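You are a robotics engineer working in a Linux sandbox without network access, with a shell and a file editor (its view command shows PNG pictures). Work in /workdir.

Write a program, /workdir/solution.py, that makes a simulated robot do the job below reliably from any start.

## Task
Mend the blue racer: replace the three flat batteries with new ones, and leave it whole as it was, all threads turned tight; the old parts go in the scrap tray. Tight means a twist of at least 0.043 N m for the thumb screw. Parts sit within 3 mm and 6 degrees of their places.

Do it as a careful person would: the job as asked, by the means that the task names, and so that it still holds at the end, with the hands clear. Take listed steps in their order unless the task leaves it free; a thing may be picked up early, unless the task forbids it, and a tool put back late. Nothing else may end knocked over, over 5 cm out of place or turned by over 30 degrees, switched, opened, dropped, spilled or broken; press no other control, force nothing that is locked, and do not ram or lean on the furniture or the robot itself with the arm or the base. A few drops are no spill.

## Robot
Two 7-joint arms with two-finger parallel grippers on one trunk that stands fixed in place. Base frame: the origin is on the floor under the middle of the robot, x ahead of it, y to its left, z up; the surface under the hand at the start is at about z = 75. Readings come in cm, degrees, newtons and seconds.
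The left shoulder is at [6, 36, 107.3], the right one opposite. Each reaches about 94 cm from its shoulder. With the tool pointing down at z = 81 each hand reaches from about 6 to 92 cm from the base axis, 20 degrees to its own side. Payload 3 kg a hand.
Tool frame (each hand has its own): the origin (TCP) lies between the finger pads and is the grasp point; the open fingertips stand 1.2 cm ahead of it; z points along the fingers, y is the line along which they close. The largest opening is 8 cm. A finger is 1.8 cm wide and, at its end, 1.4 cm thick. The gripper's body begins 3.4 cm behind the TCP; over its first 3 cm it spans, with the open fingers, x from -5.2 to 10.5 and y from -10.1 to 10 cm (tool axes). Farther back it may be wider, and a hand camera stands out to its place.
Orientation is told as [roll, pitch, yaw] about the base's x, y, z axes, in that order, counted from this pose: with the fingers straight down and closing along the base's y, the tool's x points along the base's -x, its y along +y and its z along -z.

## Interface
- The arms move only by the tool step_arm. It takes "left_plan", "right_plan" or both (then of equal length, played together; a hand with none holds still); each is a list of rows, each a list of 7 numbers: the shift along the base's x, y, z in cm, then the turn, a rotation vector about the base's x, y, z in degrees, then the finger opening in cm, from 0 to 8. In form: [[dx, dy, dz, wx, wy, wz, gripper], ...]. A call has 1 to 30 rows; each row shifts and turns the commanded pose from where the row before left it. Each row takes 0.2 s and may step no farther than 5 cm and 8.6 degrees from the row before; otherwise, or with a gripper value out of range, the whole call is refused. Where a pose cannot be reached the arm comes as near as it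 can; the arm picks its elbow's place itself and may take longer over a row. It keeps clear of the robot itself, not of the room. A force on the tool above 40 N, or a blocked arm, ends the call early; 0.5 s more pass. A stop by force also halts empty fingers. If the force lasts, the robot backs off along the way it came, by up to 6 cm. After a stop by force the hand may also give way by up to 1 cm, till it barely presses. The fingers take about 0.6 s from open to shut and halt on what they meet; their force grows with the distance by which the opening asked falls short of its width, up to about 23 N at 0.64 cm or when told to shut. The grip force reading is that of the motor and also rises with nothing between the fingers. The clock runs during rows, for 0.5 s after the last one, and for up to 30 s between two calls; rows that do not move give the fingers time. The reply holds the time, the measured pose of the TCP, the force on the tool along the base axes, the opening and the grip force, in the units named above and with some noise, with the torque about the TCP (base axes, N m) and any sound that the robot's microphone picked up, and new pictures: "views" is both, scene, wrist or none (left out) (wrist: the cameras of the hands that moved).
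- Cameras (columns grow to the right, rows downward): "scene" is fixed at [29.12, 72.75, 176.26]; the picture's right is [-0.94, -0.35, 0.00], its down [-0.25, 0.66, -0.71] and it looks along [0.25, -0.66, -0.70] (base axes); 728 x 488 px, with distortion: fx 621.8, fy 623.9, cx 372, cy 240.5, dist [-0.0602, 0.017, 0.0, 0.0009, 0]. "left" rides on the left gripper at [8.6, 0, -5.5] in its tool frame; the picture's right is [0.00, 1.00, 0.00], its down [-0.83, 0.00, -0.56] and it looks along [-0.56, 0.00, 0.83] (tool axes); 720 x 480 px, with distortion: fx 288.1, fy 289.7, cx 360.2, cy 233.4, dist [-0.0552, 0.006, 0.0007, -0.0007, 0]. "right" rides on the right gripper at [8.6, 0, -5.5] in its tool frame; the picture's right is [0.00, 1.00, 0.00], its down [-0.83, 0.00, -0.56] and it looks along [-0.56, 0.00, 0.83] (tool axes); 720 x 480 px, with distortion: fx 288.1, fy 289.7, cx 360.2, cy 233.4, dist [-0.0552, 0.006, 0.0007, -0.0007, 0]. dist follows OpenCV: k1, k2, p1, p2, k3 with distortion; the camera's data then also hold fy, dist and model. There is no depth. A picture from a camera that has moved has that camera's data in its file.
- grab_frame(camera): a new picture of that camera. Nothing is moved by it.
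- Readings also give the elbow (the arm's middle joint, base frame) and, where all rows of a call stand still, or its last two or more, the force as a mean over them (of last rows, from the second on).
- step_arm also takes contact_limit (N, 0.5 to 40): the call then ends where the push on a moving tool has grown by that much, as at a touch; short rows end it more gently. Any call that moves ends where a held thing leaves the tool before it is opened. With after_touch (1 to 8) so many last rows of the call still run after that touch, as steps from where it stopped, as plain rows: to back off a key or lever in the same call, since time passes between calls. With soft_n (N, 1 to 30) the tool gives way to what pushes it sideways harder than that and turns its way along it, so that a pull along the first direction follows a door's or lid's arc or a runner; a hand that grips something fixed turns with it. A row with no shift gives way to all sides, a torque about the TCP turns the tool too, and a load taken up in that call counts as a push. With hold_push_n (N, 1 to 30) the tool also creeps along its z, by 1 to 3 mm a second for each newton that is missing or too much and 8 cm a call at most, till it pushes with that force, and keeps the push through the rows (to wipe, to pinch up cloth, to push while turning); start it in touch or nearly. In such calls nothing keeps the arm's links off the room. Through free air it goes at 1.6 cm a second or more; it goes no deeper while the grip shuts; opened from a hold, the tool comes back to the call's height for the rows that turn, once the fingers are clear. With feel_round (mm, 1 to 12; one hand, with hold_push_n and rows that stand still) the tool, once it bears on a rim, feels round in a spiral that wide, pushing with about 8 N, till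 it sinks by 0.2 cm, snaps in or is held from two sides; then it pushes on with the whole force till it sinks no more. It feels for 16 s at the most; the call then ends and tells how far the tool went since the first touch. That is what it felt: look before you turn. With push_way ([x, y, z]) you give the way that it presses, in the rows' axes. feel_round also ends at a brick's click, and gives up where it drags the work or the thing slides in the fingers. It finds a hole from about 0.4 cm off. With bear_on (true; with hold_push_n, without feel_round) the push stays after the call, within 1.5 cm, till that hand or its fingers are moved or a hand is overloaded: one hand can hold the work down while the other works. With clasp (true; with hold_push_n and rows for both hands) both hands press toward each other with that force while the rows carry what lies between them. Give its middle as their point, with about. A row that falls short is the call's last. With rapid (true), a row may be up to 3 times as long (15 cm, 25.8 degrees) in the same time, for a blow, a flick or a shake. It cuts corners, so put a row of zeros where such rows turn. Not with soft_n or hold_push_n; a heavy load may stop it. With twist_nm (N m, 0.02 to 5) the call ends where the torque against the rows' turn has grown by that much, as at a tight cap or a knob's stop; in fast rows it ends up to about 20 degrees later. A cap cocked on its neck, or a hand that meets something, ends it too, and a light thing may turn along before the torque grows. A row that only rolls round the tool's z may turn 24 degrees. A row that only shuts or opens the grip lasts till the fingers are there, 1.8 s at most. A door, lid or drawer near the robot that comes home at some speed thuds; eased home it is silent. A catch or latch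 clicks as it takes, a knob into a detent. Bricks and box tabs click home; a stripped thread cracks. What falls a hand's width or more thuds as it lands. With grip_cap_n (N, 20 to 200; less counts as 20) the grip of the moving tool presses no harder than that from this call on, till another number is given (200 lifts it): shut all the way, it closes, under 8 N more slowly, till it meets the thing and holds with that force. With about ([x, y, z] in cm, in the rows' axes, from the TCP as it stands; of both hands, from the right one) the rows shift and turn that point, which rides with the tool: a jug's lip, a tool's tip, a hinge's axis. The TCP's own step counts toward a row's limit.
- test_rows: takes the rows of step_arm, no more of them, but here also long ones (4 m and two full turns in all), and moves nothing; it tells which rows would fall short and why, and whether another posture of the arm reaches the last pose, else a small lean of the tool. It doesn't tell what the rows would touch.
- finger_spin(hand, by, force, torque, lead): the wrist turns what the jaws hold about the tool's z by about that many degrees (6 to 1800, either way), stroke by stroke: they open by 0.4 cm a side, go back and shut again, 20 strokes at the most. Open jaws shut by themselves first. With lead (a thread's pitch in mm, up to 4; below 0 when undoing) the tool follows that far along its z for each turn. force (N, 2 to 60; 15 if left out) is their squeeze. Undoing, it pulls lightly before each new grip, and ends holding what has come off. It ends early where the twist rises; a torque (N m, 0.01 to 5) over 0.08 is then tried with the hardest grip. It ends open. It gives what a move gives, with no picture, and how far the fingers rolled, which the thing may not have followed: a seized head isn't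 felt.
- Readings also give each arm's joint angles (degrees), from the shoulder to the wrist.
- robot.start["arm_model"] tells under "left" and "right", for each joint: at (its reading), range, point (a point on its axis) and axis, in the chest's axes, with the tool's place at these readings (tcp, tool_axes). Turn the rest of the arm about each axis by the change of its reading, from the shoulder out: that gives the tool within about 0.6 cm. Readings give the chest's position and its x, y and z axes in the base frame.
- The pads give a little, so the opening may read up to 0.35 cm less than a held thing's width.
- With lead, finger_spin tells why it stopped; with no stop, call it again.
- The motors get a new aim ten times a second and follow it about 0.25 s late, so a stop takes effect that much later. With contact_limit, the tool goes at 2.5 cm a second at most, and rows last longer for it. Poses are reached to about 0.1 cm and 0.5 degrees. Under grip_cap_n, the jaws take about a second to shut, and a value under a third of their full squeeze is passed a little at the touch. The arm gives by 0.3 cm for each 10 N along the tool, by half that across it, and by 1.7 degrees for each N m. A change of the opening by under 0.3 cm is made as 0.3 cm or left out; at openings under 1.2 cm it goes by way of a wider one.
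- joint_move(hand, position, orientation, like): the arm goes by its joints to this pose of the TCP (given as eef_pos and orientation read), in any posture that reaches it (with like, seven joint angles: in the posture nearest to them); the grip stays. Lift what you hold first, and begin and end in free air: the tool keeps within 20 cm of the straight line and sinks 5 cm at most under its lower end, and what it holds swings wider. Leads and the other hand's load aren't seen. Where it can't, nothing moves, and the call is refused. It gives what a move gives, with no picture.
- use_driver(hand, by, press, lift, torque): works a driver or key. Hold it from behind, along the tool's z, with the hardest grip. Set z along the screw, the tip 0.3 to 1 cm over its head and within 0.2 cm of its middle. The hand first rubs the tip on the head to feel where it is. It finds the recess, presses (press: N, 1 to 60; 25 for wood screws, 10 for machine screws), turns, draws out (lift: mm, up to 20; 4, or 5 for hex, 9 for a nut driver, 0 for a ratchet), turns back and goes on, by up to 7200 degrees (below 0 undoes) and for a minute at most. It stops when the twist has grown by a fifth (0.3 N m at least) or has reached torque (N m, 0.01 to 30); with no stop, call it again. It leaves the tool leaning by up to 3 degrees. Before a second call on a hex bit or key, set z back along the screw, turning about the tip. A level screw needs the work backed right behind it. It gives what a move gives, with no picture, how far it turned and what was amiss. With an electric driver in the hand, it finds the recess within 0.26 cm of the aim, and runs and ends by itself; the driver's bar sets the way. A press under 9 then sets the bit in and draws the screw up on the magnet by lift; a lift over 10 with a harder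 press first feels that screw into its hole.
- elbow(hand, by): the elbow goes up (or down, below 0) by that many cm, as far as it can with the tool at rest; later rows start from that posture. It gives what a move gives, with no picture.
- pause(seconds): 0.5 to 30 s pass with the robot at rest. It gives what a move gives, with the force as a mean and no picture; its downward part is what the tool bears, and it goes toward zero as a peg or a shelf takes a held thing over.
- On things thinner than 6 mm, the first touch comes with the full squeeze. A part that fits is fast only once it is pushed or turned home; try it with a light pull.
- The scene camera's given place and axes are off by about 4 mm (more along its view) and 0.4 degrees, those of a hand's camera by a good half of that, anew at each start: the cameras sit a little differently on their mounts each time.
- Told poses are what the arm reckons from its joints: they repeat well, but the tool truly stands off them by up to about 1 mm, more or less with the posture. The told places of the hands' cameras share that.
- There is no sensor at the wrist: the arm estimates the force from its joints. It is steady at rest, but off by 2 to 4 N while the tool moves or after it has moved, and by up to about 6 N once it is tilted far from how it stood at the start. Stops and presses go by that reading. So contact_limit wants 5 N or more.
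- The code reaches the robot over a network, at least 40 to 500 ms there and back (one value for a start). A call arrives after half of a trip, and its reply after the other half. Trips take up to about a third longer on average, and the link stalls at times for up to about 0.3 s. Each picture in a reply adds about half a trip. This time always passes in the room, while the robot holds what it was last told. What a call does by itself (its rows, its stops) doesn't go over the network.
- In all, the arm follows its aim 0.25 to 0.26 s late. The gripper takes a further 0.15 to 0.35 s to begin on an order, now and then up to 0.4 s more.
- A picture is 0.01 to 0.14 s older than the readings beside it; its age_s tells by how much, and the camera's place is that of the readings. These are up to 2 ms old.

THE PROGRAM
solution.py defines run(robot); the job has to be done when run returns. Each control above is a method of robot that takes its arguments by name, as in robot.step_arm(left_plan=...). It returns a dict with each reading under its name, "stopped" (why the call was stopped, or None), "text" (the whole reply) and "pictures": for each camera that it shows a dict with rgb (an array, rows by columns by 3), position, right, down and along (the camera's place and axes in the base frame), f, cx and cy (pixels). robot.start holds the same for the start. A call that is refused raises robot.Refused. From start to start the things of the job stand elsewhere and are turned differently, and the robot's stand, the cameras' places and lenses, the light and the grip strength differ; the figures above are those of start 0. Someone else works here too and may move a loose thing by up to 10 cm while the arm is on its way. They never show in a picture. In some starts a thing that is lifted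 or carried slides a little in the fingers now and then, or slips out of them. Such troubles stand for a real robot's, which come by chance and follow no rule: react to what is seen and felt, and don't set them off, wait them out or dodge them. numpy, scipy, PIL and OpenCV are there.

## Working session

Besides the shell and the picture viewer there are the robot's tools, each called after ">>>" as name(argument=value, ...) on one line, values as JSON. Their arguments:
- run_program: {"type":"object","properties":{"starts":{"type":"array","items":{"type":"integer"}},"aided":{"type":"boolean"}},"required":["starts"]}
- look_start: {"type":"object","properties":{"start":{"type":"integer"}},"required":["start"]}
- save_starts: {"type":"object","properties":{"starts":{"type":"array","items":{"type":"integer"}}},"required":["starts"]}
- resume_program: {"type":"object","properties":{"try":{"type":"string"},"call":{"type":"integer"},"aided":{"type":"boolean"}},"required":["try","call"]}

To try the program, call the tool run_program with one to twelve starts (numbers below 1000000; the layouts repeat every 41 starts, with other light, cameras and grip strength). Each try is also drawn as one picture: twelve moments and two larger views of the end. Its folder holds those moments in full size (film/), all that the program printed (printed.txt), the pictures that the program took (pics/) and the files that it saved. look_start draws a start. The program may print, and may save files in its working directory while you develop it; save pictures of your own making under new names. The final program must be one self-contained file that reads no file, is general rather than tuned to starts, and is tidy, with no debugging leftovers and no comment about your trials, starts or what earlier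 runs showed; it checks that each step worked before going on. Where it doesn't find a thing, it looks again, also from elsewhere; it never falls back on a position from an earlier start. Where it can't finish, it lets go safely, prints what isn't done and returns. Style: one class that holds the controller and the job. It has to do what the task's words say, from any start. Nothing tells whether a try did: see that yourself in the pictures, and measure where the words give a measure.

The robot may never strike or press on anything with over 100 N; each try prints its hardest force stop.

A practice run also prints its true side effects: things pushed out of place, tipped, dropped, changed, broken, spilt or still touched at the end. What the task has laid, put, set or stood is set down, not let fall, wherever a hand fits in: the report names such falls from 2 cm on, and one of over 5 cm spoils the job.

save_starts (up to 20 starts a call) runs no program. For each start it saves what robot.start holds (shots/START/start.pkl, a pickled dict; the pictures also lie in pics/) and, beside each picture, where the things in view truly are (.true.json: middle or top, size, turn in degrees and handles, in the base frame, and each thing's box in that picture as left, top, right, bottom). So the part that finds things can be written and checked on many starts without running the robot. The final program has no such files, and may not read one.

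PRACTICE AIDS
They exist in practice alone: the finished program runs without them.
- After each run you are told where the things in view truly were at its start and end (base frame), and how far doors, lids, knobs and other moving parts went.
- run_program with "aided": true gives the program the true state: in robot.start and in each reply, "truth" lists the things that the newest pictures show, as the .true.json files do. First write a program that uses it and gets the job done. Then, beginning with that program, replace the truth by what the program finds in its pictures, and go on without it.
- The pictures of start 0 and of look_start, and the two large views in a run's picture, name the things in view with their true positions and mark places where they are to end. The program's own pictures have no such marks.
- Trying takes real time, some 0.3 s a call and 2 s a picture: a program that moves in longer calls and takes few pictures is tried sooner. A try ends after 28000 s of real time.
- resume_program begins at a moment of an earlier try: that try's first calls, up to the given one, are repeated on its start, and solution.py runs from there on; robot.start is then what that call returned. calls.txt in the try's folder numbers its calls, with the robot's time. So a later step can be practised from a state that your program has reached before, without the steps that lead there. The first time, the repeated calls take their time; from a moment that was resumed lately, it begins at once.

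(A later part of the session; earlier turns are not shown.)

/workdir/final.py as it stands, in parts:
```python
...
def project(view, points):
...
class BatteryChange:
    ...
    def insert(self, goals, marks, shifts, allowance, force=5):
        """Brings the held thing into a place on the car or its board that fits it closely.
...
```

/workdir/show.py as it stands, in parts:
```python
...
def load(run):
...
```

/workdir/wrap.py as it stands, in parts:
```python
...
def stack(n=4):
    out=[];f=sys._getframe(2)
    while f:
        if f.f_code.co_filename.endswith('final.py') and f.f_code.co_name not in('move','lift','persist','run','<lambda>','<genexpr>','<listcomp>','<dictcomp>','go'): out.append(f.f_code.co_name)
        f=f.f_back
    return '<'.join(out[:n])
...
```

>>> run_program(starts=[300,301,302,303,304,305,306,307,308,309,310,311])

```text
start 300: the program ran to its end; ended at 997 s after 498 calls; force stops 0; side effects: none; picture: runs/058_start300/film.png
truly, at the start (base frame, cm): fresh battery middle [69.3, -24.7, 77.7], turned -90.0 degrees; fresh battery middle [69.3, -28.5, 77.7], turned -90.0 degrees; fresh battery middle [69.3, -32.3, 77.7], turned -90.0 degrees; cell cover middle [78.3, -8.9, 83.6], turned -90.0 degrees; thumb screw middle [78.3, -13.9, 83.5], turned -90.0 degrees; rally scrap top [70.5, 12.7, 76.8], turned -90.0 degrees; scrap tray middle [70.5, 12.7, 77.9], turned -90.0 degrees; blue racer middle [78.3, -8.2, 80.5], turned -90.0 degrees
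truly, at the end (base frame, cm): cell cover middle [78.3, -9.0, 83.6], turned -91.0 degrees; thumb screw middle [78.3, -14.0, 83.5], turned -39.0 degrees; flat battery middle [69.8, 12.6, 77.5], turned -179.0 degrees; flat battery middle [71.5, 12.6, 77.5], turned 1.0 degrees; flat battery middle [68.2, 12.6, 77.5], turned -177.0 degrees; rally scrap top [70.5, 12.7, 76.8], turned -90.0 degrees
truly, parts that move: test button slides from 0 (shut) to 3 (open) mm: -0 at the start, -0 to -0 on the way, -0 at the end; tester spring slides from 0 (shut) to 3 (open) mm: -0 at the start, -0 to -0 on the way, -0 at the end; tester needle turns from 0 (shut) to 85 (open) degrees: 0 at the start, 0 to 0 on the way, 0 at the end; charger switch slides from 0 (shut) to 14 (open) mm: 0 at the start, 0 to 0 on the way, 0 at the end; green box lid turns from 0 (shut) to 115 (open) degrees: -0 at the start, -0 to -0 on the way, -0 at the end
The racer is mended.

start 301: the program ran to its end; ended at 1107 s after 578 calls; force stops 1, the hardest at 40 N; side effects: none; picture: runs/058_start301/film.png
truly, at the start (base frame, cm): fresh battery middle [54.3, -9.7, 77.7], turned -90.0 degrees; fresh battery middle [54.3, -13.5, 77.7], turned -90.0 degrees; fresh battery middle [54.3, -17.3, 77.7], turned -90.0 degrees; cell cover middle [63.3, 6.1, 83.6], turned -90.0 degrees; thumb screw middle [63.3, 1.1, 83.5], turned -90.0 degrees; rally scrap top [55.5, 27.7, 76.8], turned -90.0 degrees; blue racer middle [63.3, 6.8, 80.5], turned -90.0 degrees; scrap tray middle [55.5, 27.7, 77.9], turned -90.0 degrees; blue racer leaflet middle [84.3, -15.7, 88.3], turned -90.0 degrees; battery job board middle [60.5, 7.0, 78.6], turned -90.0 degrees; screwdriver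 middle [79.2, 31.3, 75.8], turned -70.0 degrees; test button middle [85.0, 17.0, 77.0], slid to -0.0 (shut 0.0, open 0.3); battery tester middle [89.0, 17.0, 76.5], turned -90.0 degrees
truly, at the end (base frame, cm): cell cover middle [63.3, 6.1, 83.6], turned -91.0 degrees; thumb screw middle [63.3, 1.1, 83.5], turned -15.0 degrees; flat battery middle [54.7, 27.8, 77.5], turned -180.0 degrees; flat battery middle [57.3, 27.8, 77.5], turned -177.0 degrees; flat battery middle [53.2, 27.9, 77.5], turned 1.0 degrees; rally scrap top [55.6, 27.8, 76.8], turned -90.0 degrees; scrap tray middle [55.6, 27.8, 77.9], turned -90.0 degrees
truly, parts that move: test button slides from 0 (shut) to 3 (open) mm: -0 at the start, -0 to -0 on the way, -0 at the end; tester spring slides from 0 (shut) to 3 (open) mm: -0 at the start, -0 to -0 on the way, -0 at the end; tester needle turns from 0 (shut) to 85 (open) degrees: 0 at the start, 0 to 0 on the way, 0 at the end; green box lid turns from 0 (shut) to 115 (open) degrees: -0 at the start, -0 to -0 on the way, -0 at the end; charger switch slides from 0 (shut) to 14 (open) mm: 0 at the start, 0 to 0 on the way, 0 at the end
a new battery does not lie in its slot
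the fingers have missed a new battery
The racer is mended.

start 302: the program ran to its end; ended at 1095 s after 564 calls; force stops 0; side effects: none; picture: runs/058_start302/film.png
truly, at the start (base frame, cm): fresh battery middle [69.3, -4.7, 77.7], turned -90.0 degrees; fresh battery middle [69.3, -8.5, 77.7], turned -90.0 degrees; fresh battery middle [69.3, -12.3, 77.7], turned -90.0 degrees; cell cover middle [78.3, 11.1, 83.6], turned -90.0 degrees; thumb screw middle [78.3, 6.1, 83.5], turned -90.0 degrees; rally scrap top [70.5, 32.7, 76.8], turned -90.0 degrees; scrap tray middle [70.5, 32.7, 77.9], turned -90.0 degrees; blue racer middle [78.3, 11.8, 80.5], turned -90.0 degrees; battery job board middle [75.5, 12.0, 78.6], turned -90.0 degrees
truly, at the end (base frame, cm): cell cover middle [78.3, 11.1, 83.6], turned -91.0 degrees; thumb screw middle [78.2, 6.2, 83.5], turned -9.0 degrees; flat battery middle [70.8, 32.8, 77.5], turned -179.0 degrees; flat battery middle [72.5, 32.7, 77.5], turned -179.0 degrees; flat battery middle [67.9, 32.7, 77.5], turned -176.0 degrees; rally scrap top [70.5, 32.7, 76.8], turned -90.0 degrees; scrap tray middle [70.5, 32.7, 77.9], turned -90.0 degrees
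truly, parts that move: test button slides from 0 (shut) to 3 (open) mm: -0 at the start, -0 to -0 on the way, -0 at the end; tester spring slides from 0 (shut) to 3 (open) mm: -0 at the start, -0 to -0 on the way, -0 at the end; tester needle turns from 0 (shut) to 85 (open) degrees: 0 at the start, 0 to 0 on the way, 0 at the end; charger switch slides from 0 (shut) to 14 (open) mm: 0 at the start, 0 to 0 on the way, 0 at the end; green box lid turns from 0 (shut) to 115 (open) degrees: -0 at the start, -0 to -0 on the way, -0 at the end
a new battery does not lie in its slot
The racer is mended.

start 303: the program ran to its end; ended at 1076 s after 505 calls; force stops 0; side effects: none; picture: runs/058_start303/film.png
truly, at the start (base frame, cm): fresh battery middle [54.3, -14.7, 77.7], turned -90.0 degrees; fresh battery middle [54.3, -18.5, 77.7], turned -90.0 degrees; fresh battery middle [54.3, -22.3, 77.7], turned -90.0 degrees; cell cover middle [63.3, 1.1, 83.6], turned -90.0 degrees; thumb screw middle [63.3, -3.9, 83.5], turned -90.0 degrees; rally scrap top [55.5, 22.7, 76.8], turned -90.0 degrees; scrap tray middle [55.5, 22.7, 77.9], turned -90.0 degrees; blue racer middle [63.3, 1.8, 80.5], turned -90.0 degrees; battery job board middle [60.5, 2.0, 78.6], turned -90.0 degrees; screwdriver middle [79.2, 26.3, 75.8], turned -70.0 degrees; blue racer leaflet middle [86.2, -18.8, 88.3], turned -86.0 degrees
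truly, at the end (base frame, cm): cell cover middle [63.3, 1.1, 83.6], turned -90.0 degrees; thumb screw middle [63.3, -3.9, 83.5], turned -76.0 degrees; flat battery middle [56.5, 22.9, 77.5], turned 1.0 degrees; flat battery middle [54.8, 22.9, 77.5], turned 180.0 degrees; flat battery middle [53.0, 22.9, 77.5], turned 0.0 degrees; rally scrap top [55.6, 22.8, 76.8], turned -90.0 degrees; scrap tray middle [55.6, 22.8, 77.9], turned -90.0 degrees; duster middle [79.0, 48.0, 75.3], its own corners [[70.4, 54.5, 75.1], [70.4, 53.9, 75.3], [70.8, 54.0, 75.4], [71.2, 54.4, 75.6]], 27% lying open
truly, parts that move: test button slides from 0 (shut) to 3 (open) mm: -0 at the start, -0 to -0 on the way, -0 at the end; tester spring slides from 0 (shut) to 3 (open) mm: -0 at the start, -0 to -0 on the way, -0 at the end; tester needle turns from 0 (shut) to 85 (open) degrees: 0 at the start, 0 to 0 on the way, 0 at the end; charger switch slides from 0 (shut) to 14 (open) mm: 0 at the start, 0 to 0 on the way, 0 at the end; green box lid turns from 0 (shut) to 115 (open) degrees: -0 at the start, -0 to -0 on the way, -0 at the end
The racer is mended.

start 304: the program ran to its end; ended at 1034 s after 497 calls; force stops 0; side effects: none; picture: runs/058_start304/film.png
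truly, at the start (base frame, cm): fresh battery middle [59.3, -19.7, 77.7], turned -90.0 degrees; fresh battery middle [59.3, -23.5, 77.7], turned -90.0 degrees; fresh battery middle [59.3, -27.3, 77.7], turned -90.0 degrees; cell cover middle [68.3, -3.9, 83.6], turned -90.0 degrees; thumb screw middle [68.3, -8.9, 83.5], turned -90.0 degrees; rally scrap top [60.5, 17.7, 76.8], turned -90.0 degrees; scrap tray middle [60.5, 17.7, 77.9], turned -90.0 degrees; blue racer middle [68.3, -3.2, 80.5], turned -90.0 degrees; screwdriver middle [84.2, 21.3, 75.8], turned -70.0 degrees; battery job board middle [65.5, -3.0, 78.6], turned -90.0 degrees; test button middle [90.0, 7.0, 77.0], slid to -0.0 (shut 0.0, open 0.3)
truly, at the end (base frame, cm): cell cover middle [68.3, -4.0, 83.6], turned -90.0 degrees; thumb screw middle [68.3, -8.9, 83.5], turned -47.0 degrees; flat battery middle [62.3, 17.9, 77.5], turned 179.0 degrees; flat battery middle [59.8, 17.8, 77.5], turned 179.0 degrees; flat battery middle [58.0, 17.8, 77.5], turned 0.0 degrees; rally scrap top [60.6, 17.8, 76.8], turned -90.0 degrees; scrap tray middle [60.6, 17.8, 77.9], turned -90.0 degrees
truly, parts that move: test button slides from 0 (shut) to 3 (open) mm: -0 at the start, -0 to -0 on the way, -0 at the end; tester spring slides from 0 (shut) to 3 (open) mm: -0 at the start, -0 to -0 on the way, -0 at the end; tester needle turns from 0 (shut) to 85 (open) degrees: 0 at the start, 0 to 0 on the way, 0 at the end; charger switch slides from 0 (shut) to 14 (open) mm: 0 at the start, 0 to 0 on the way, 0 at the end; green box lid turns from 0 (shut) to 115 (open) degrees: -0 at the start, -0 to -0 on the way, -0 at the end
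The racer is mended.

start 305: the program ran to its end; ended at 916 s after 502 calls; force stops 0; side effects: none; picture: runs/058_start305/film.png
truly, at the start (base frame, cm): fresh battery middle [59.3, -9.7, 77.7], turned -90.0 degrees; fresh battery middle [59.3, -13.5, 77.7], turned -90.0 degrees; fresh battery middle [59.3, -17.3, 77.7], turned -90.0 degrees; cell cover middle [68.3, 6.1, 83.6], turned -90.0 degrees; thumb screw middle [68.3, 1.1, 83.5], turned -90.0 degrees; rally scrap top [60.5, 27.7, 76.8], turned -90.0 degrees; scrap tray middle [60.5, 27.7, 77.9], turned -90.0 degrees; blue racer middle [68.3, 6.8, 80.5], turned -90.0 degrees; battery job board middle [65.5, 7.0, 78.6], turned -90.0 degrees
truly, at the end (base frame, cm): cell cover middle [68.3, 6.1, 83.6], turned -90.0 degrees; thumb screw middle [68.3, 1.1, 83.5], turned -46.0 degrees; flat battery middle [61.1, 27.7, 77.5], turned 0.0 degrees; flat battery middle [59.6, 27.7, 77.5], turned 2.0 degrees; scrap tray middle [60.5, 27.7, 77.9], turned -90.0 degrees
truly, parts that move: test button slides from 0 (shut) to 3 (open) mm: -0 at the start, -0 to -0 on the way, -0 at the end; tester spring slides from 0 (shut) to 3 (open) mm: -0 at the start, -0 to -0 on the way, -0 at the end; tester needle turns from 0 (shut) to 85 (open) degrees: 0 at the start, 0 to 0 on the way, 0 at the end; charger switch slides from 0 (shut) to 14 (open) mm: 0 at the start, 0 to 0 on the way, 0 at the end; green box lid turns from 0 (shut) to 115 (open) degrees: -0 at the start, -0 to -0 on the way, -0 at the end; front charger spring slides from 0 (shut) to 3 (open) mm: -0 at the start, -0 to -0 on the way, -0 at the end
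The racer is mended.

start 306: the program ran to its end; ended at 1221 s after 513 calls; force stops 0; side effects: none; picture: runs/058_start306/film.png
truly, at the start (base frame, cm): fresh battery middle [59.3, -9.7, 77.7], turned -90.0 degrees; fresh battery middle [59.3, -13.5, 77.7], turned -90.0 degrees; fresh battery middle [59.3, -17.3, 77.7], turned -90.0 degrees; cell cover middle [68.3, 6.1, 83.6], turned -90.0 degrees; thumb screw middle [68.3, 1.1, 83.5], turned -90.0 degrees; rally scrap top [60.5, 27.7, 76.8], turned -90.0 degrees; scrap tray middle [60.5, 27.7, 77.9], turned -90.0 degrees; blue racer middle [68.3, 6.8, 80.5], turned -90.0 degrees; battery job board middle [65.5, 7.0, 78.6], turned -90.0 degrees
truly, at the end (base frame, cm): cell cover middle [68.3, 6.1, 83.6], turned -91.0 degrees; thumb screw middle [68.3, 1.1, 83.5], turned -30.0 degrees; flat battery middle [62.1, 27.7, 77.5], turned 0.0 degrees; flat battery middle [58.0, 27.7, 77.5], turned -180.0 degrees; flat battery middle [59.7, 27.7, 77.5], turned 2.0 degrees; rally scrap top [60.5, 27.7, 76.8], turned -90.0 degrees; scrap tray middle [60.5, 27.7, 77.9], turned -90.0 degrees
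truly, parts that move: test button slides from 0 (shut) to 3 (open) mm: -0 at the start, -0 to -0 on the way, -0 at the end; tester spring slides from 0 (shut) to 3 (open) mm: -0 at the start, -0 to -0 on the way, -0 at the end; tester needle turns from 0 (shut) to 85 (open) degrees: 0 at the start, 0 to 0 on the way, 0 at the end; charger switch slides from 0 (shut) to 14 (open) mm: 0 at the start, 0 to 0 on the way, 0 at the end; green box lid turns from 0 (shut) to 115 (open) degrees: -0 at the start, -0 to -0 on the way, -0 at the end; front charger spring slides from 0 (shut) to 3 (open) mm: -0 at the start, -0 to -0 on the way, -0 at the end
The racer is mended.

start 307: the program ran to its end; ended at 962 s after 514 calls; force stops 0; side effects: none; picture: runs/058_start307/film.png
truly, at the start (base frame, cm): fresh battery middle [64.3, -9.7, 77.7], turned -90.0 degrees; fresh battery middle [64.3, -13.5, 77.7], turned -90.0 degrees; fresh battery middle [64.3, -17.3, 77.7], turned -90.0 degrees; cell cover middle [73.3, 6.1, 83.6], turned -90.0 degrees; thumb screw middle [73.3, 1.1, 83.5], turned -90.0 degrees; rally scrap top [65.5, 27.7, 76.8], turned -90.0 degrees; scrap tray middle [65.5, 27.7, 77.9], turned -90.0 degrees; blue racer middle [73.3, 6.8, 80.5], turned -90.0 degrees; battery job board middle [70.5, 7.0, 78.6], turned -90.0 degrees; screwdriver middle [89.2, 31.3, 75.8], turned -70.0 degrees
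truly, at the end (base frame, cm): cell cover middle [73.3, 6.1, 83.6], turned -90.0 degrees; thumb screw middle [73.3, 1.1, 83.5], turned -36.0 degrees; scrap tray middle [65.5, 27.7, 77.9], turned -90.0 degrees
truly, parts that move: test button slides from 0 (shut) to 3 (open) mm: -0 at the start, -0 to -0 on the way, -0 at the end; tester spring slides from 0 (shut) to 3 (open) mm: -0 at the start, -0 to -0 on the way, -0 at the end; tester needle turns from 0 (shut) to 85 (open) degrees: 0 at the start, 0 to 0 on the way, 0 at the end; green box lid turns from 0 (shut) to 115 (open) degrees: -0 at the start, -0 to -0 on the way, -0 at the end; charger switch slides from 0 (shut) to 14 (open) mm: 0 at the start, 0 to 0 on the way, 0 at the end
The racer is mended.

start 308: the program ran to its end; ended at 1122 s after 493 calls; force stops 0; side effects: none; picture: runs/058_start308/film.png
truly, at the start (base frame, cm): fresh battery middle [69.3, -19.7, 77.7], turned -90.0 degrees; fresh battery middle [69.3, -23.5, 77.7], turned -90.0 degrees; fresh battery middle [69.3, -27.3, 77.7], turned -90.0 degrees; cell cover middle [78.3, -3.9, 83.6], turned -90.0 degrees; thumb screw middle [78.3, -8.9, 83.5], turned -90.0 degrees; rally scrap top [70.5, 17.7, 76.8], turned -90.0 degrees; scrap tray middle [70.5, 17.7, 77.9], turned -90.0 degrees; blue racer middle [78.3, -3.2, 80.5], turned -90.0 degrees; battery job board middle [75.5, -3.0, 78.6], turned -90.0 degrees
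truly, at the end (base frame, cm): fresh battery middle [78.3, -0.6, 83.0], turned -91.0 degrees; cell cover middle [78.3, -3.9, 83.6], turned -91.0 degrees; thumb screw middle [78.2, -8.9, 83.5], turned -21.0 degrees; flat battery middle [67.8, 17.7, 77.5], turned -180.0 degrees; flat battery middle [71.5, 17.8, 77.5], turned 0.0 degrees; flat battery middle [69.7, 17.7, 77.5], turned -180.0 degrees; rally scrap top [70.5, 17.7, 76.8], turned -90.0 degrees
truly, parts that move: test button slides from 0 (shut) to 3 (open) mm: -0 at the start, -0 to -0 on the way, -0 at the end; tester spring slides from 0 (shut) to 3 (open) mm: -0 at the start, -0 to -0 on the way, -0 at the end; tester needle turns from 0 (shut) to 85 (open) degrees: 0 at the start, 0 to 0 on the way, 0 at the end; charger switch slides from 0 (shut) to 14 (open) mm: 0 at the start, 0 to 0 on the way, 0 at the end; green box lid turns from 0 (shut) to 115 (open) degrees: -0 at the start, -0 to -0 on the way, -0 at the end
The racer is mended.

start 309: the program ran to its end; ended at 961 s after 499 calls; force stops 0; side effects: none; picture: runs/058_start309/film.png
truly, at the start (base frame, cm): fresh battery middle [69.3, -19.7, 77.7], turned -90.0 degrees; fresh battery middle [69.3, -23.5, 77.7], turned -90.0 degrees; fresh battery middle [69.3, -27.3, 77.7], turned -90.0 degrees; cell cover middle [78.3, -3.9, 83.6], turned -90.0 degrees; thumb screw middle [78.3, -8.9, 83.5], turned -90.0 degrees; rally scrap top [70.5, 17.7, 76.8], turned -90.0 degrees; scrap tray middle [70.5, 17.7, 77.9], turned -90.0 degrees; blue racer middle [78.3, -3.2, 80.5], turned -90.0 degrees; battery job board middle [75.5, -3.0, 78.6], turned -90.0 degrees
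truly, at the end (base frame, cm): fresh battery middle [78.3, -0.6, 83.0], turned -89.0 degrees; cell cover middle [78.3, -4.0, 83.6], turned -89.0 degrees; thumb screw middle [78.4, -9.0, 83.5], turned -15.0 degrees; flat battery middle [71.5, 17.7, 77.5], turned -180.0 degrees; flat battery middle [68.1, 17.6, 77.5], turned -180.0 degrees; flat battery middle [69.9, 17.6, 77.5], turned 179.0 degrees; rally scrap top [70.6, 17.6, 76.8], turned -90.0 degrees
truly, parts that move: test button slides from 0 (shut) to 3 (open) mm: -0 at the start, -0 to -0 on the way, -0 at the end; tester spring slides from 0 (shut) to 3 (open) mm: -0 at the start, -0 to -0 on the way, -0 at the end; tester needle turns from 0 (shut) to 85 (open) degrees: 0 at the start, 0 to 0 on the way, 0 at the end; charger switch slides from 0 (shut) to 14 (open) mm: 0 at the start, 0 to 0 on the way, 0 at the end; green box lid turns from 0 (shut) to 115 (open) degrees: -0 at the start, -0 to -0 on the way, -0 at the end
The racer is mended.

start 310: the program ran to its end; ended at 1105 s after 519 calls; force stops 0; side effects: none; picture: runs/058_start310/film.png
truly, at the start (base frame, cm): fresh battery middle [54.3, -4.7, 77.7], turned -90.0 degrees; fresh battery middle [54.3, -8.5, 77.7], turned -90.0 degrees; fresh battery middle [54.3, -12.3, 77.7], turned -90.0 degrees; cell cover middle [63.3, 11.1, 83.6], turned -90.0 degrees; thumb screw middle [63.3, 6.1, 83.5], turned -90.0 degrees; rally scrap top [55.5, 32.7, 76.8], turned -90.0 degrees; scrap tray middle [55.5, 32.7, 77.9], turned -90.0 degrees; blue racer middle [63.3, 11.8, 80.5], turned -90.0 degrees; battery job board middle [60.5, 12.0, 78.6], turned -90.0 degrees; screwdriver middle [79.2, 36.3,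 75.8], turned -70.0 degrees; test button middle [85.0, 22.0, 77.0], slid to -0.0 (shut 0.0, open 0.3); blue racer leaflet middle [85.8, -5.6, 88.3], turned -89.0 degrees
truly, at the end (base frame, cm): cell cover middle [63.3, 11.1, 83.6], turned -91.0 degrees; thumb screw middle [63.2, 6.1, 83.5], turned -68.0 degrees; flat battery middle [56.2, 32.7, 77.5], turned -180.0 degrees; flat battery middle [53.0, 32.7, 77.5], turned -179.0 degrees; flat battery middle [54.6, 32.7, 77.5], turned 0.0 degrees; rally scrap top [55.5, 32.7, 76.8], turned -90.0 degrees; scrap tray middle [55.5, 32.7, 77.9], turned -90.0 degrees
truly, parts that move: test button slides from 0 (shut) to 3 (open) mm: -0 at the start, -0 to -0 on the way, -0 at the end; tester spring slides from 0 (shut) to 3 (open) mm: -0 at the start, -0 to -0 on the way, -0 at the end; tester needle turns from 0 (shut) to 85 (open) degrees: 0 at the start, 0 to 0 on the way, 0 at the end; charger switch slides from 0 (shut) to 14 (open) mm: 0 at the start, 0 to 0 on the way, 0 at the end; green box lid turns from 0 (shut) to 115 (open) degrees: -0 at the start, -0 to -0 on the way, -0 at the end
the cover is not where it was
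The racer is mended.

start 311: the program ran to its end; ended at 925 s after 485 calls; force stops 0; side effects: none; picture: runs/058_start311/film.png
truly, at the start (base frame, cm): fresh battery middle [59.3, -14.7, 77.7], turned -90.0 degrees; fresh battery middle [59.3, -18.5, 77.7], turned -90.0 degrees; fresh battery middle [59.3, -22.3, 77.7], turned -90.0 degrees; cell cover middle [68.3, 1.1, 83.6], turned -90.0 degrees; thumb screw middle [68.3, -3.9, 83.5], turned -90.0 degrees; rally scrap top [60.5, 22.7, 76.8], turned -90.0 degrees; scrap tray middle [60.5, 22.7, 77.9], turned -90.0 degrees; blue racer middle [68.3, 1.8, 80.5], turned -90.0 degrees; blue racer leaflet middle [90.0, -15.0, 88.3], turned -92.0 degrees; battery job board middle [65.5, 2.0, 78.6], turned -90.0 degrees; screwdriver middle [84.2, 26.3, 75.8], turned -70.0 degrees
truly, at the end (base frame, cm): cell cover middle [68.3, 1.0, 83.6], turned -90.0 degrees; thumb screw middle [68.3, -4.0, 83.5], turned -14.0 degrees; flat battery middle [62.2, 22.5, 77.5], turned 0.0 degrees; flat battery middle [59.7, 22.6, 77.5], turned 179.0 degrees; flat battery middle [57.8, 22.7, 77.5], turned 0.0 degrees; rally scrap top [60.6, 22.6, 76.8], turned -90.0 degrees; scrap tray middle [60.6, 22.6, 77.9], turned -90.0 degrees
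truly, parts that move: test button slides from 0 (shut) to 3 (open) mm: -0 at the start, -0 to -0 on the way, -0 at the end; tester spring slides from 0 (shut) to 3 (open) mm: -0 at the start, -0 to -0 on the way, -0 at the end; tester needle turns from 0 (shut) to 85 (open) degrees: 0 at the start, 0 to 0 on the way, 0 at the end; charger switch slides from 0 (shut) to 14 (open) mm: 0 at the start, 0 to 0 on the way, 0 at the end; green box lid turns from 0 (shut) to 115 (open) degrees: -0 at the start, -0 to -0 on the way, -0 at the end
The racer is mended.
```

View /workdir/runs/058_start301/film.png

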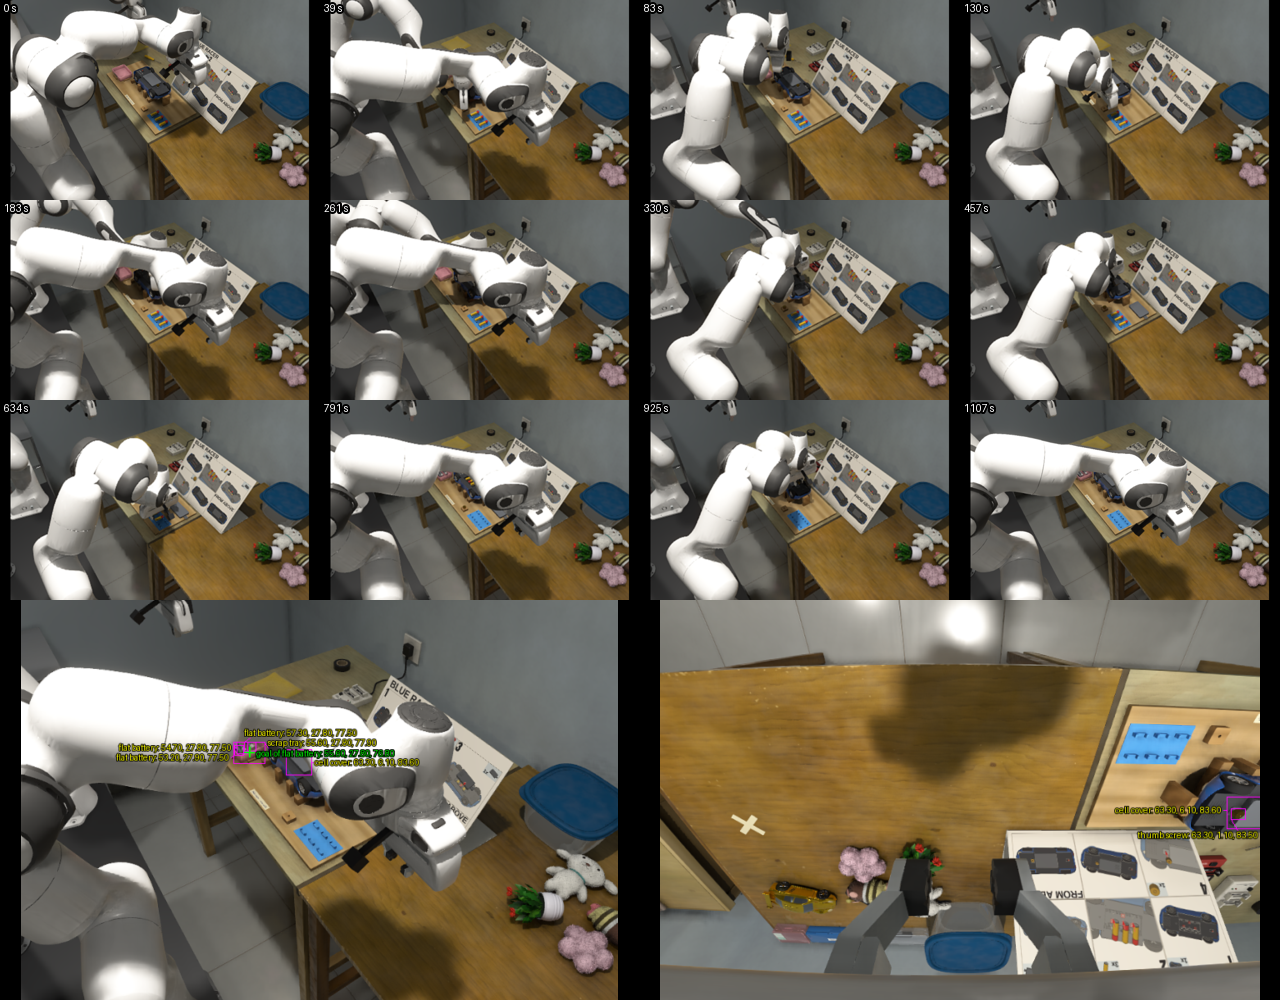

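```bash
cd /workdir && ls runs/058_start301 runs/058_start301/film; ls runs/058_start301/pics | wc -l; cat runs/058_start301/printed.txt; grep -n -i "stop\|force" runs/058_start301/calls.txt | head -20; sed -n 1,5p runs/058_start301/calls.txt | cut -c1-250
```

```text
runs/058_start301:
calls.txt
film
film.png
pics
printed.txt
solution.py

runs/058_start301/film:
00_0s.png
01_39s.png
02_83s.png
03_130s.png
04_183s.png
05_261s.png
06_330s.png
07_457s.png
08_634s.png
09_791s.png
10_925s.png
11_1107s.png
210
a new battery does not lie in its slot
the fingers have missed a new battery
The racer is mended.
1 1.1 s step_arm
2 3.3 s step_arm
3 5.9 s step_arm
4 6.0 s grab_frame
5 9.0 s step_arm
```

```bash
cd /workdir && ls runs/058_start301/pics | head -8; ls runs/058_start301/pics | tail -4; cat runs/058_start301/pics/$(ls runs/058_start301/pics | grep json | sed -n 20p); echo; cat mont.py | head -30
```

```text
000_left.json
000_left.png
000_right.json
000_right.png
000_scene.json
000_scene.png
005_left.json
005_left.png
596_left.json
596_left.png
598_left.json
598_left.png
{"position": [68.87, 2.06, 95.66], "right": [-0.0013, -1.0, -0.0001], "down": [-0.827, 0.0009, 0.5621], "along": [-0.5621, 0.0008, -0.8271], "f": 288.1, "cx": 360.2, "cy": 233.4, "fy": 289.7, "dist": [-0.0552, 0.006, 0.0007, -0.0007, 0], "model": "radial", "age_s": 0.023}
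import cv2,sys,numpy as np
def mont(files,out,cols=2,scale=1.0,crop=None):
    ims=[]
    for f in files:
        a=cv2.imread(f)
        if crop: a=a[crop[1]:crop[3],crop[0]:crop[2]]
        else: a=a[:480,:720]
        if scale!=1: a=cv2.resize(a,None,fx=scale,fy=scale,interpolation=cv2.INTER_CUBIC if scale>1 else cv2.INTER_AREA)
        a=a.copy();cv2.putText(a,'/'.join(f.split('/')[-3::2])[-30:],(3,14),0,0.5,(0,255,0),1)
        ims.append(a)
    H=max(a.shape[0] for a in ims);W=max(a.shape[1] for a in ims)
    ims=[cv2.copyMakeBorder(a,0,H-a.shape[0],0,W-a.shape[1],0) for a in ims]
    while len(ims)%cols: ims.append(np.zeros_like(ims[0]))
    cv2.imwrite(out,np.vstack([np.hstack(ims[i:i+cols]) for i in range(0,len(ims),cols)]))
if __name__=='__main__':
    import argparse
    p=argparse.ArgumentParser();p.add_argument('f',nargs='+');p.add_argument('-o',default='/workdir/v/a.png');p.add_argument('-c',type=int,default=2);p.add_argument('-s',type=float,default=1);p.add_argument('-r',type=int,nargs=4)
    a=p.parse_args();mont(a.f,a.o,a.c,a.s,a.r)
```

```bash
cd /workdir && cat > bays.py <<'EOF'
"""For each try: the bay with old batteries, empty, with the new ones, and the end, laid flat."""
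import sys, glob, json, cv2, numpy as np
from types import SimpleNamespace
sys.path.insert(0,'/workdir')
import final as F
def view(f):
    j=json.load(open(f[:-4]+'.json'))
    return SimpleNamespace(at=np.array(j['position']),axes=np.array([j['right'],j['down'],j['along']]),distortion=j['dist'],focal=np.array([j['f'],j['fy']]),centre=np.array([j['cx'],j['cy']]))
def flat(f,c,z,hx=5.0,hy=8.0,s=0.06):
    v=view(f); im=cv2.imread(f)
    xs=np.arange(hx,-hx,-s); ys=np.arange(hy,-hy,-s)
    g=np.stack(np.meshgrid(c[0]+xs,c[1]+ys,z,indexing='ij'),-1)[:,:,0]
    p=F.project(v,g).astype(np.float32)
    return cv2.remap(im,p,None,cv2.INTER_CUBIC), np.linalg.norm(v.at-np.r_[c,z])
rows=[]
for spec in sys.argv[2:]:
    run,x,y=spec.split(':'); c=np.array([float(x),float(y)+.8])
    fs=sorted(f for f in glob.glob(f'runs/{run}/pics/*.png') if 'scene' not in f)
    info=[]
    for f in fs:
        a,d=flat(f,c,83.2)
        b=a[40:127,50:217].astype(float)+8
        orange=((b[...,2]/b[...,0]>2.2)&(b[...,2]>70)&(b[...,1]/b[...,0]>1.6)).mean()
        red=((b[...,2]/b[...,1]>2.0)&(b[...,2]>50)).mean()
        info.append((f,a,d,orange,red,(a.sum(-1)==0).mean()))
    near=[i for i in info if i[2]<24 and i[5]<.1]
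    top=max(i[3] for i in near)
    full=[i for i in near if i[3]>.72*top][-1]
    k=[i[0] for i in near].index(full[0])
    empty=max([i for i in near[:k] if i[3]<.03],key=lambda i:i[4])
    last=near[-1]
    ims=[]
    for i in (empty,full,last):
        a=np.clip(i[1]*min(1.8,200/np.percentile(i[1],99)),0,255).astype(np.uint8).copy()
        cv2.putText(a,run[-3:]+' '+i[0].split('/')[-1][:-4],(3,13),0,.45,(0,255,0),1); ims.append(a)
    rows.append(np.hstack(ims))
while len(rows)%2: rows.append(rows[0]*0)
cv2.imwrite(sys.argv[1],np.vstack([np.hstack(rows[i:i+2]) for i in range(0,len(rows),2)]))
EOF
python3 bays.py v/bays58.png 058_start300:78.3:-8.9 058_start301:63.3:6.1 058_start302:78.3:11.1 058_start303:63.3:1.1 058_start304:68.3:-3.9 058_start305:68.3:6.1 058_start306:68.3:6.1 058_start307:73.3:6.1 058_start308:78.3:-3.9 058_start309:78.3:-3.9 058_start310:63.3:11.1 058_start311:68.3:1.1
```

```text
(no output)
```

View /workdir/v/bays58.png

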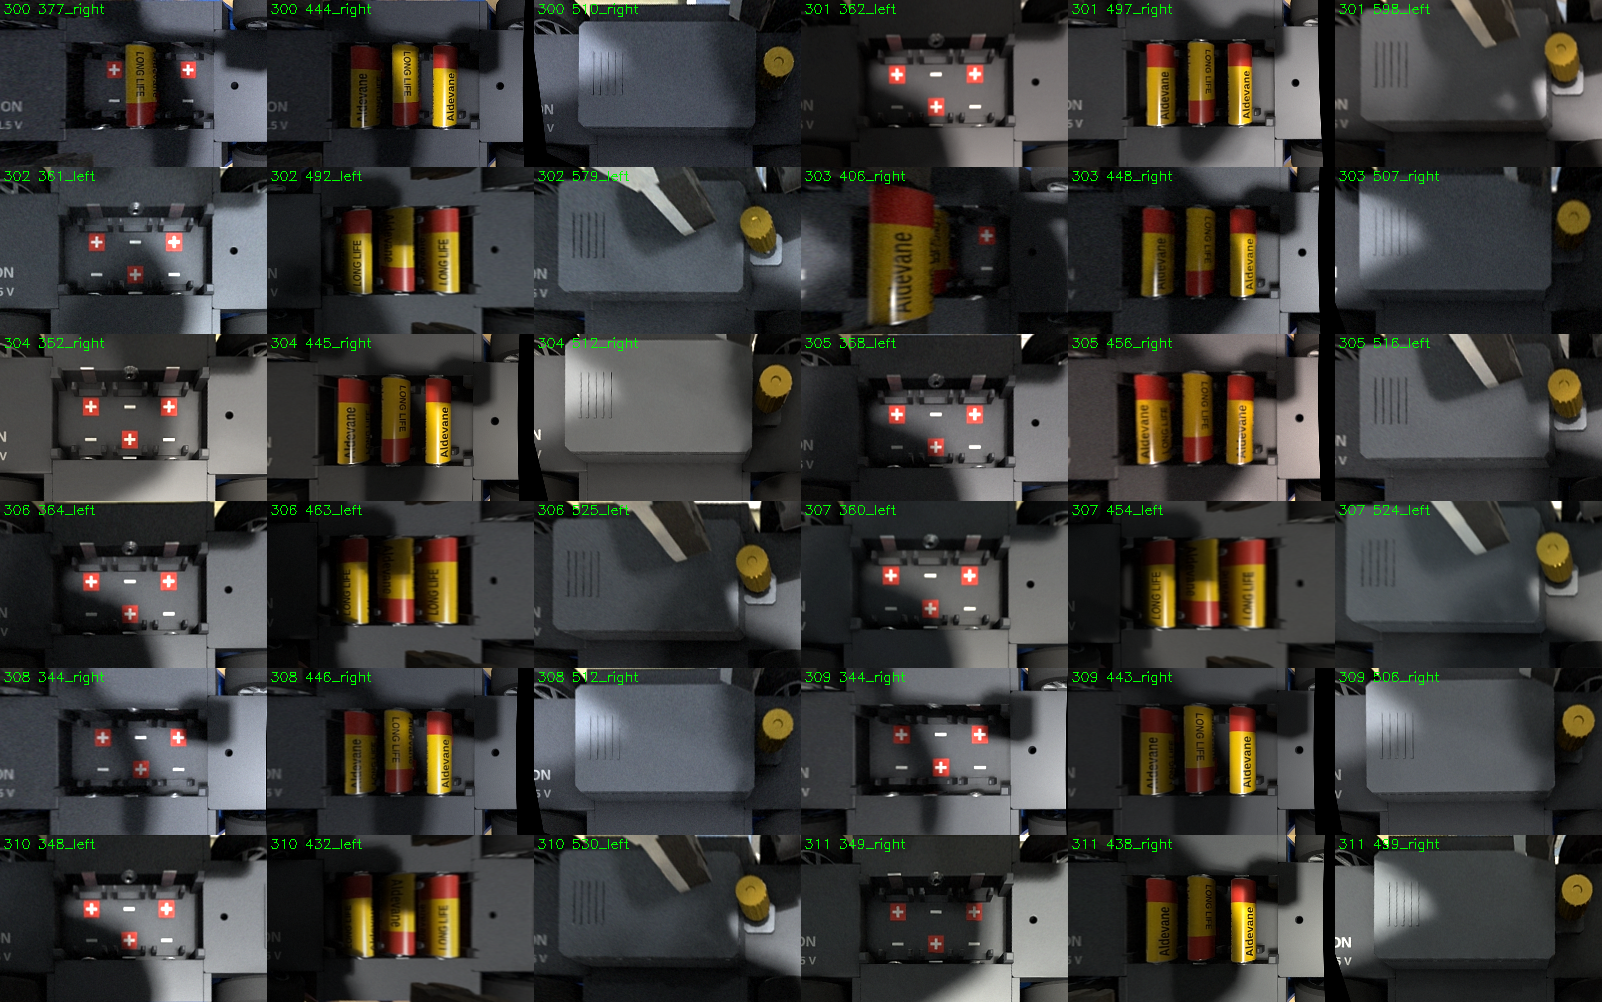

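```bash
cd /workdir && for r in 301 302; do echo == $r; ls runs/058_start$r/pics | grep png | awk -F_ '$1>340 && $1<510' | tr '\n' ' '; echo; done; awk '$1>=380 && $1<=500' runs/058_start301/calls.txt | tr '\n' ';' | sed 's/step_arm/s/g;s/grab_frame/G/g'
```

```text
== 301
341_right.png 352_right.png 353_right.png 357_left.png 360_left.png 362_left.png 366_right.png 368_right.png 372_right.png 379_right.png 381_right.png 388_right.png 394_right.png 397_right.png 406_right.png 412_right.png 414_right.png 419_right.png 426_right.png 428_right.png 437_right.png 443_right.png 445_right.png 451_right.png 461_left.png 463_left.png 465_left.png 467_left.png 470_left.png 472_left.png 485_left.png 487_left.png 489_left.png 491_left.png 497_right.png 499_right.png 
== 302
342_left.png 354_left.png 355_left.png 357_left.png 359_left.png 361_left.png 363_left.png 365_left.png 372_left.png 378_left.png 380_left.png 385_left.png 392_left.png 394_left.png 402_left.png 408_left.png 410_left.png 418_left.png 426_left.png 428_left.png 430_left.png 432_left.png 435_left.png 437_left.png 444_left.png 448_left.png 450_left.png 455_left.png 462_left.png 464_left.png 475_left.png 481_left.png 483_left.png 492_left.png 498_left.png 500_left.png 508_left.png 
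380 679.5 s s;381 679.6 s G;382 680.8 s s;383 681.9 s s;384 682.9 s s;385 683.9 s s;386 686.3 s s;387 687.3 s s;388 688.3 s s;389 690.9 s s;390 691.0 s G;391 692.3 s s;392 694.1 s s;393 696.5 s s;394 697.6 s s;395 699.4 s s;396 699.5 s G;397 700.6 s s;398 700.7 s G;399 702.0 s s;400 706.2 s s;401 707.8 s s;402 709.2 s s;403 709.4 s G;404 712.8 s s;405 715.6 s s;406 716.6 s s;407 718.0 s s;408 719.4 s s;409 721.0 s s;410 724.8 s s;411 726.6 s s;412 730.4 s s;413 730.5 s G;414 733.6 s s;415 733.7 s G;416 736.8 s s;417 736.9 s G;418 740.0 s s;419 740.1 s G;420 749.3 s s;421 749.4 s G;422 751.3 s s;423 751.4 s G;424 752.7 s s;425 753.7 s s;426 756.1 s s;427 757.1 s s;428 758.1 s s;429 759.1 s s;430 760.1 s s;431 761.2 s s;432 762.4 s s;433 764.2 s s;434 765.4 s s;435 770.4 s s;436 770.5 s G;437 773.6 s s;438 773.7 s G;439 776.8 s s;440 776.9 s G;441 780.0 s s;442 780.1 s G;443 784.8 s s;444 790.6 s s;445 792.1 s joint_move;446 798.7 s s;447 798.8 s G;448 801.2 s s;449 801.3 s G;450 802.5 s s;451 803.5 s s;452 805.9 s s;453 807.0 s s;454 808.0 s s;455 809.0 s s;456 810.0 s s;457 811.8 s s;458 812.6 s s;459 813.6 s s;460 815.8 s s;461 817.0 s s;462 819.2 s s;463 821.4 s s;464 823.1 s s;465 824.4 s s;466 826.0 s s;467 828.0 s s;468 829.2 s s;469 830.4 s s;470 832.1 s s;471 832.2 s G;472 833.3 s s;473 833.4 s G;474 834.7 s s;475 835.7 s s;476 836.7 s s;477 840.7 s s;478 842.3 s s;479 843.8 s s;480 843.9 s G;481 847.6 s s;482 851.4 s s;483 852.4 s s;484 853.4 s s;485 856.8 s s;486 856.9 s G;487 861.4 s s;488 861.5 s G;489 862.8 s s;490 863.8 s s;491 864.8 s s;492 865.8 s s;493 868.2 s s;494 869.2 s s;495 870.2 s s;496 871.2 s s;497 872.2 s s;498 874.6 s s;499 874.7 s G;500 876.4 s s;
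```

```bash
cd /workdir && python3 mont.py $(for n in 443_right 445_right 451_right 461_left 465_left 470_left 472_left 485_left 487_left; do echo runs/058_start301/pics/$n.png; done) $(for n in 418_left 426_left 428_left 430_left 435_left 437_left 444_left; do echo runs/058_start302/pics/$n.png; done) -c 4 -r 160 60 560 440 -o v/a.png
```

```text
(no output)
```

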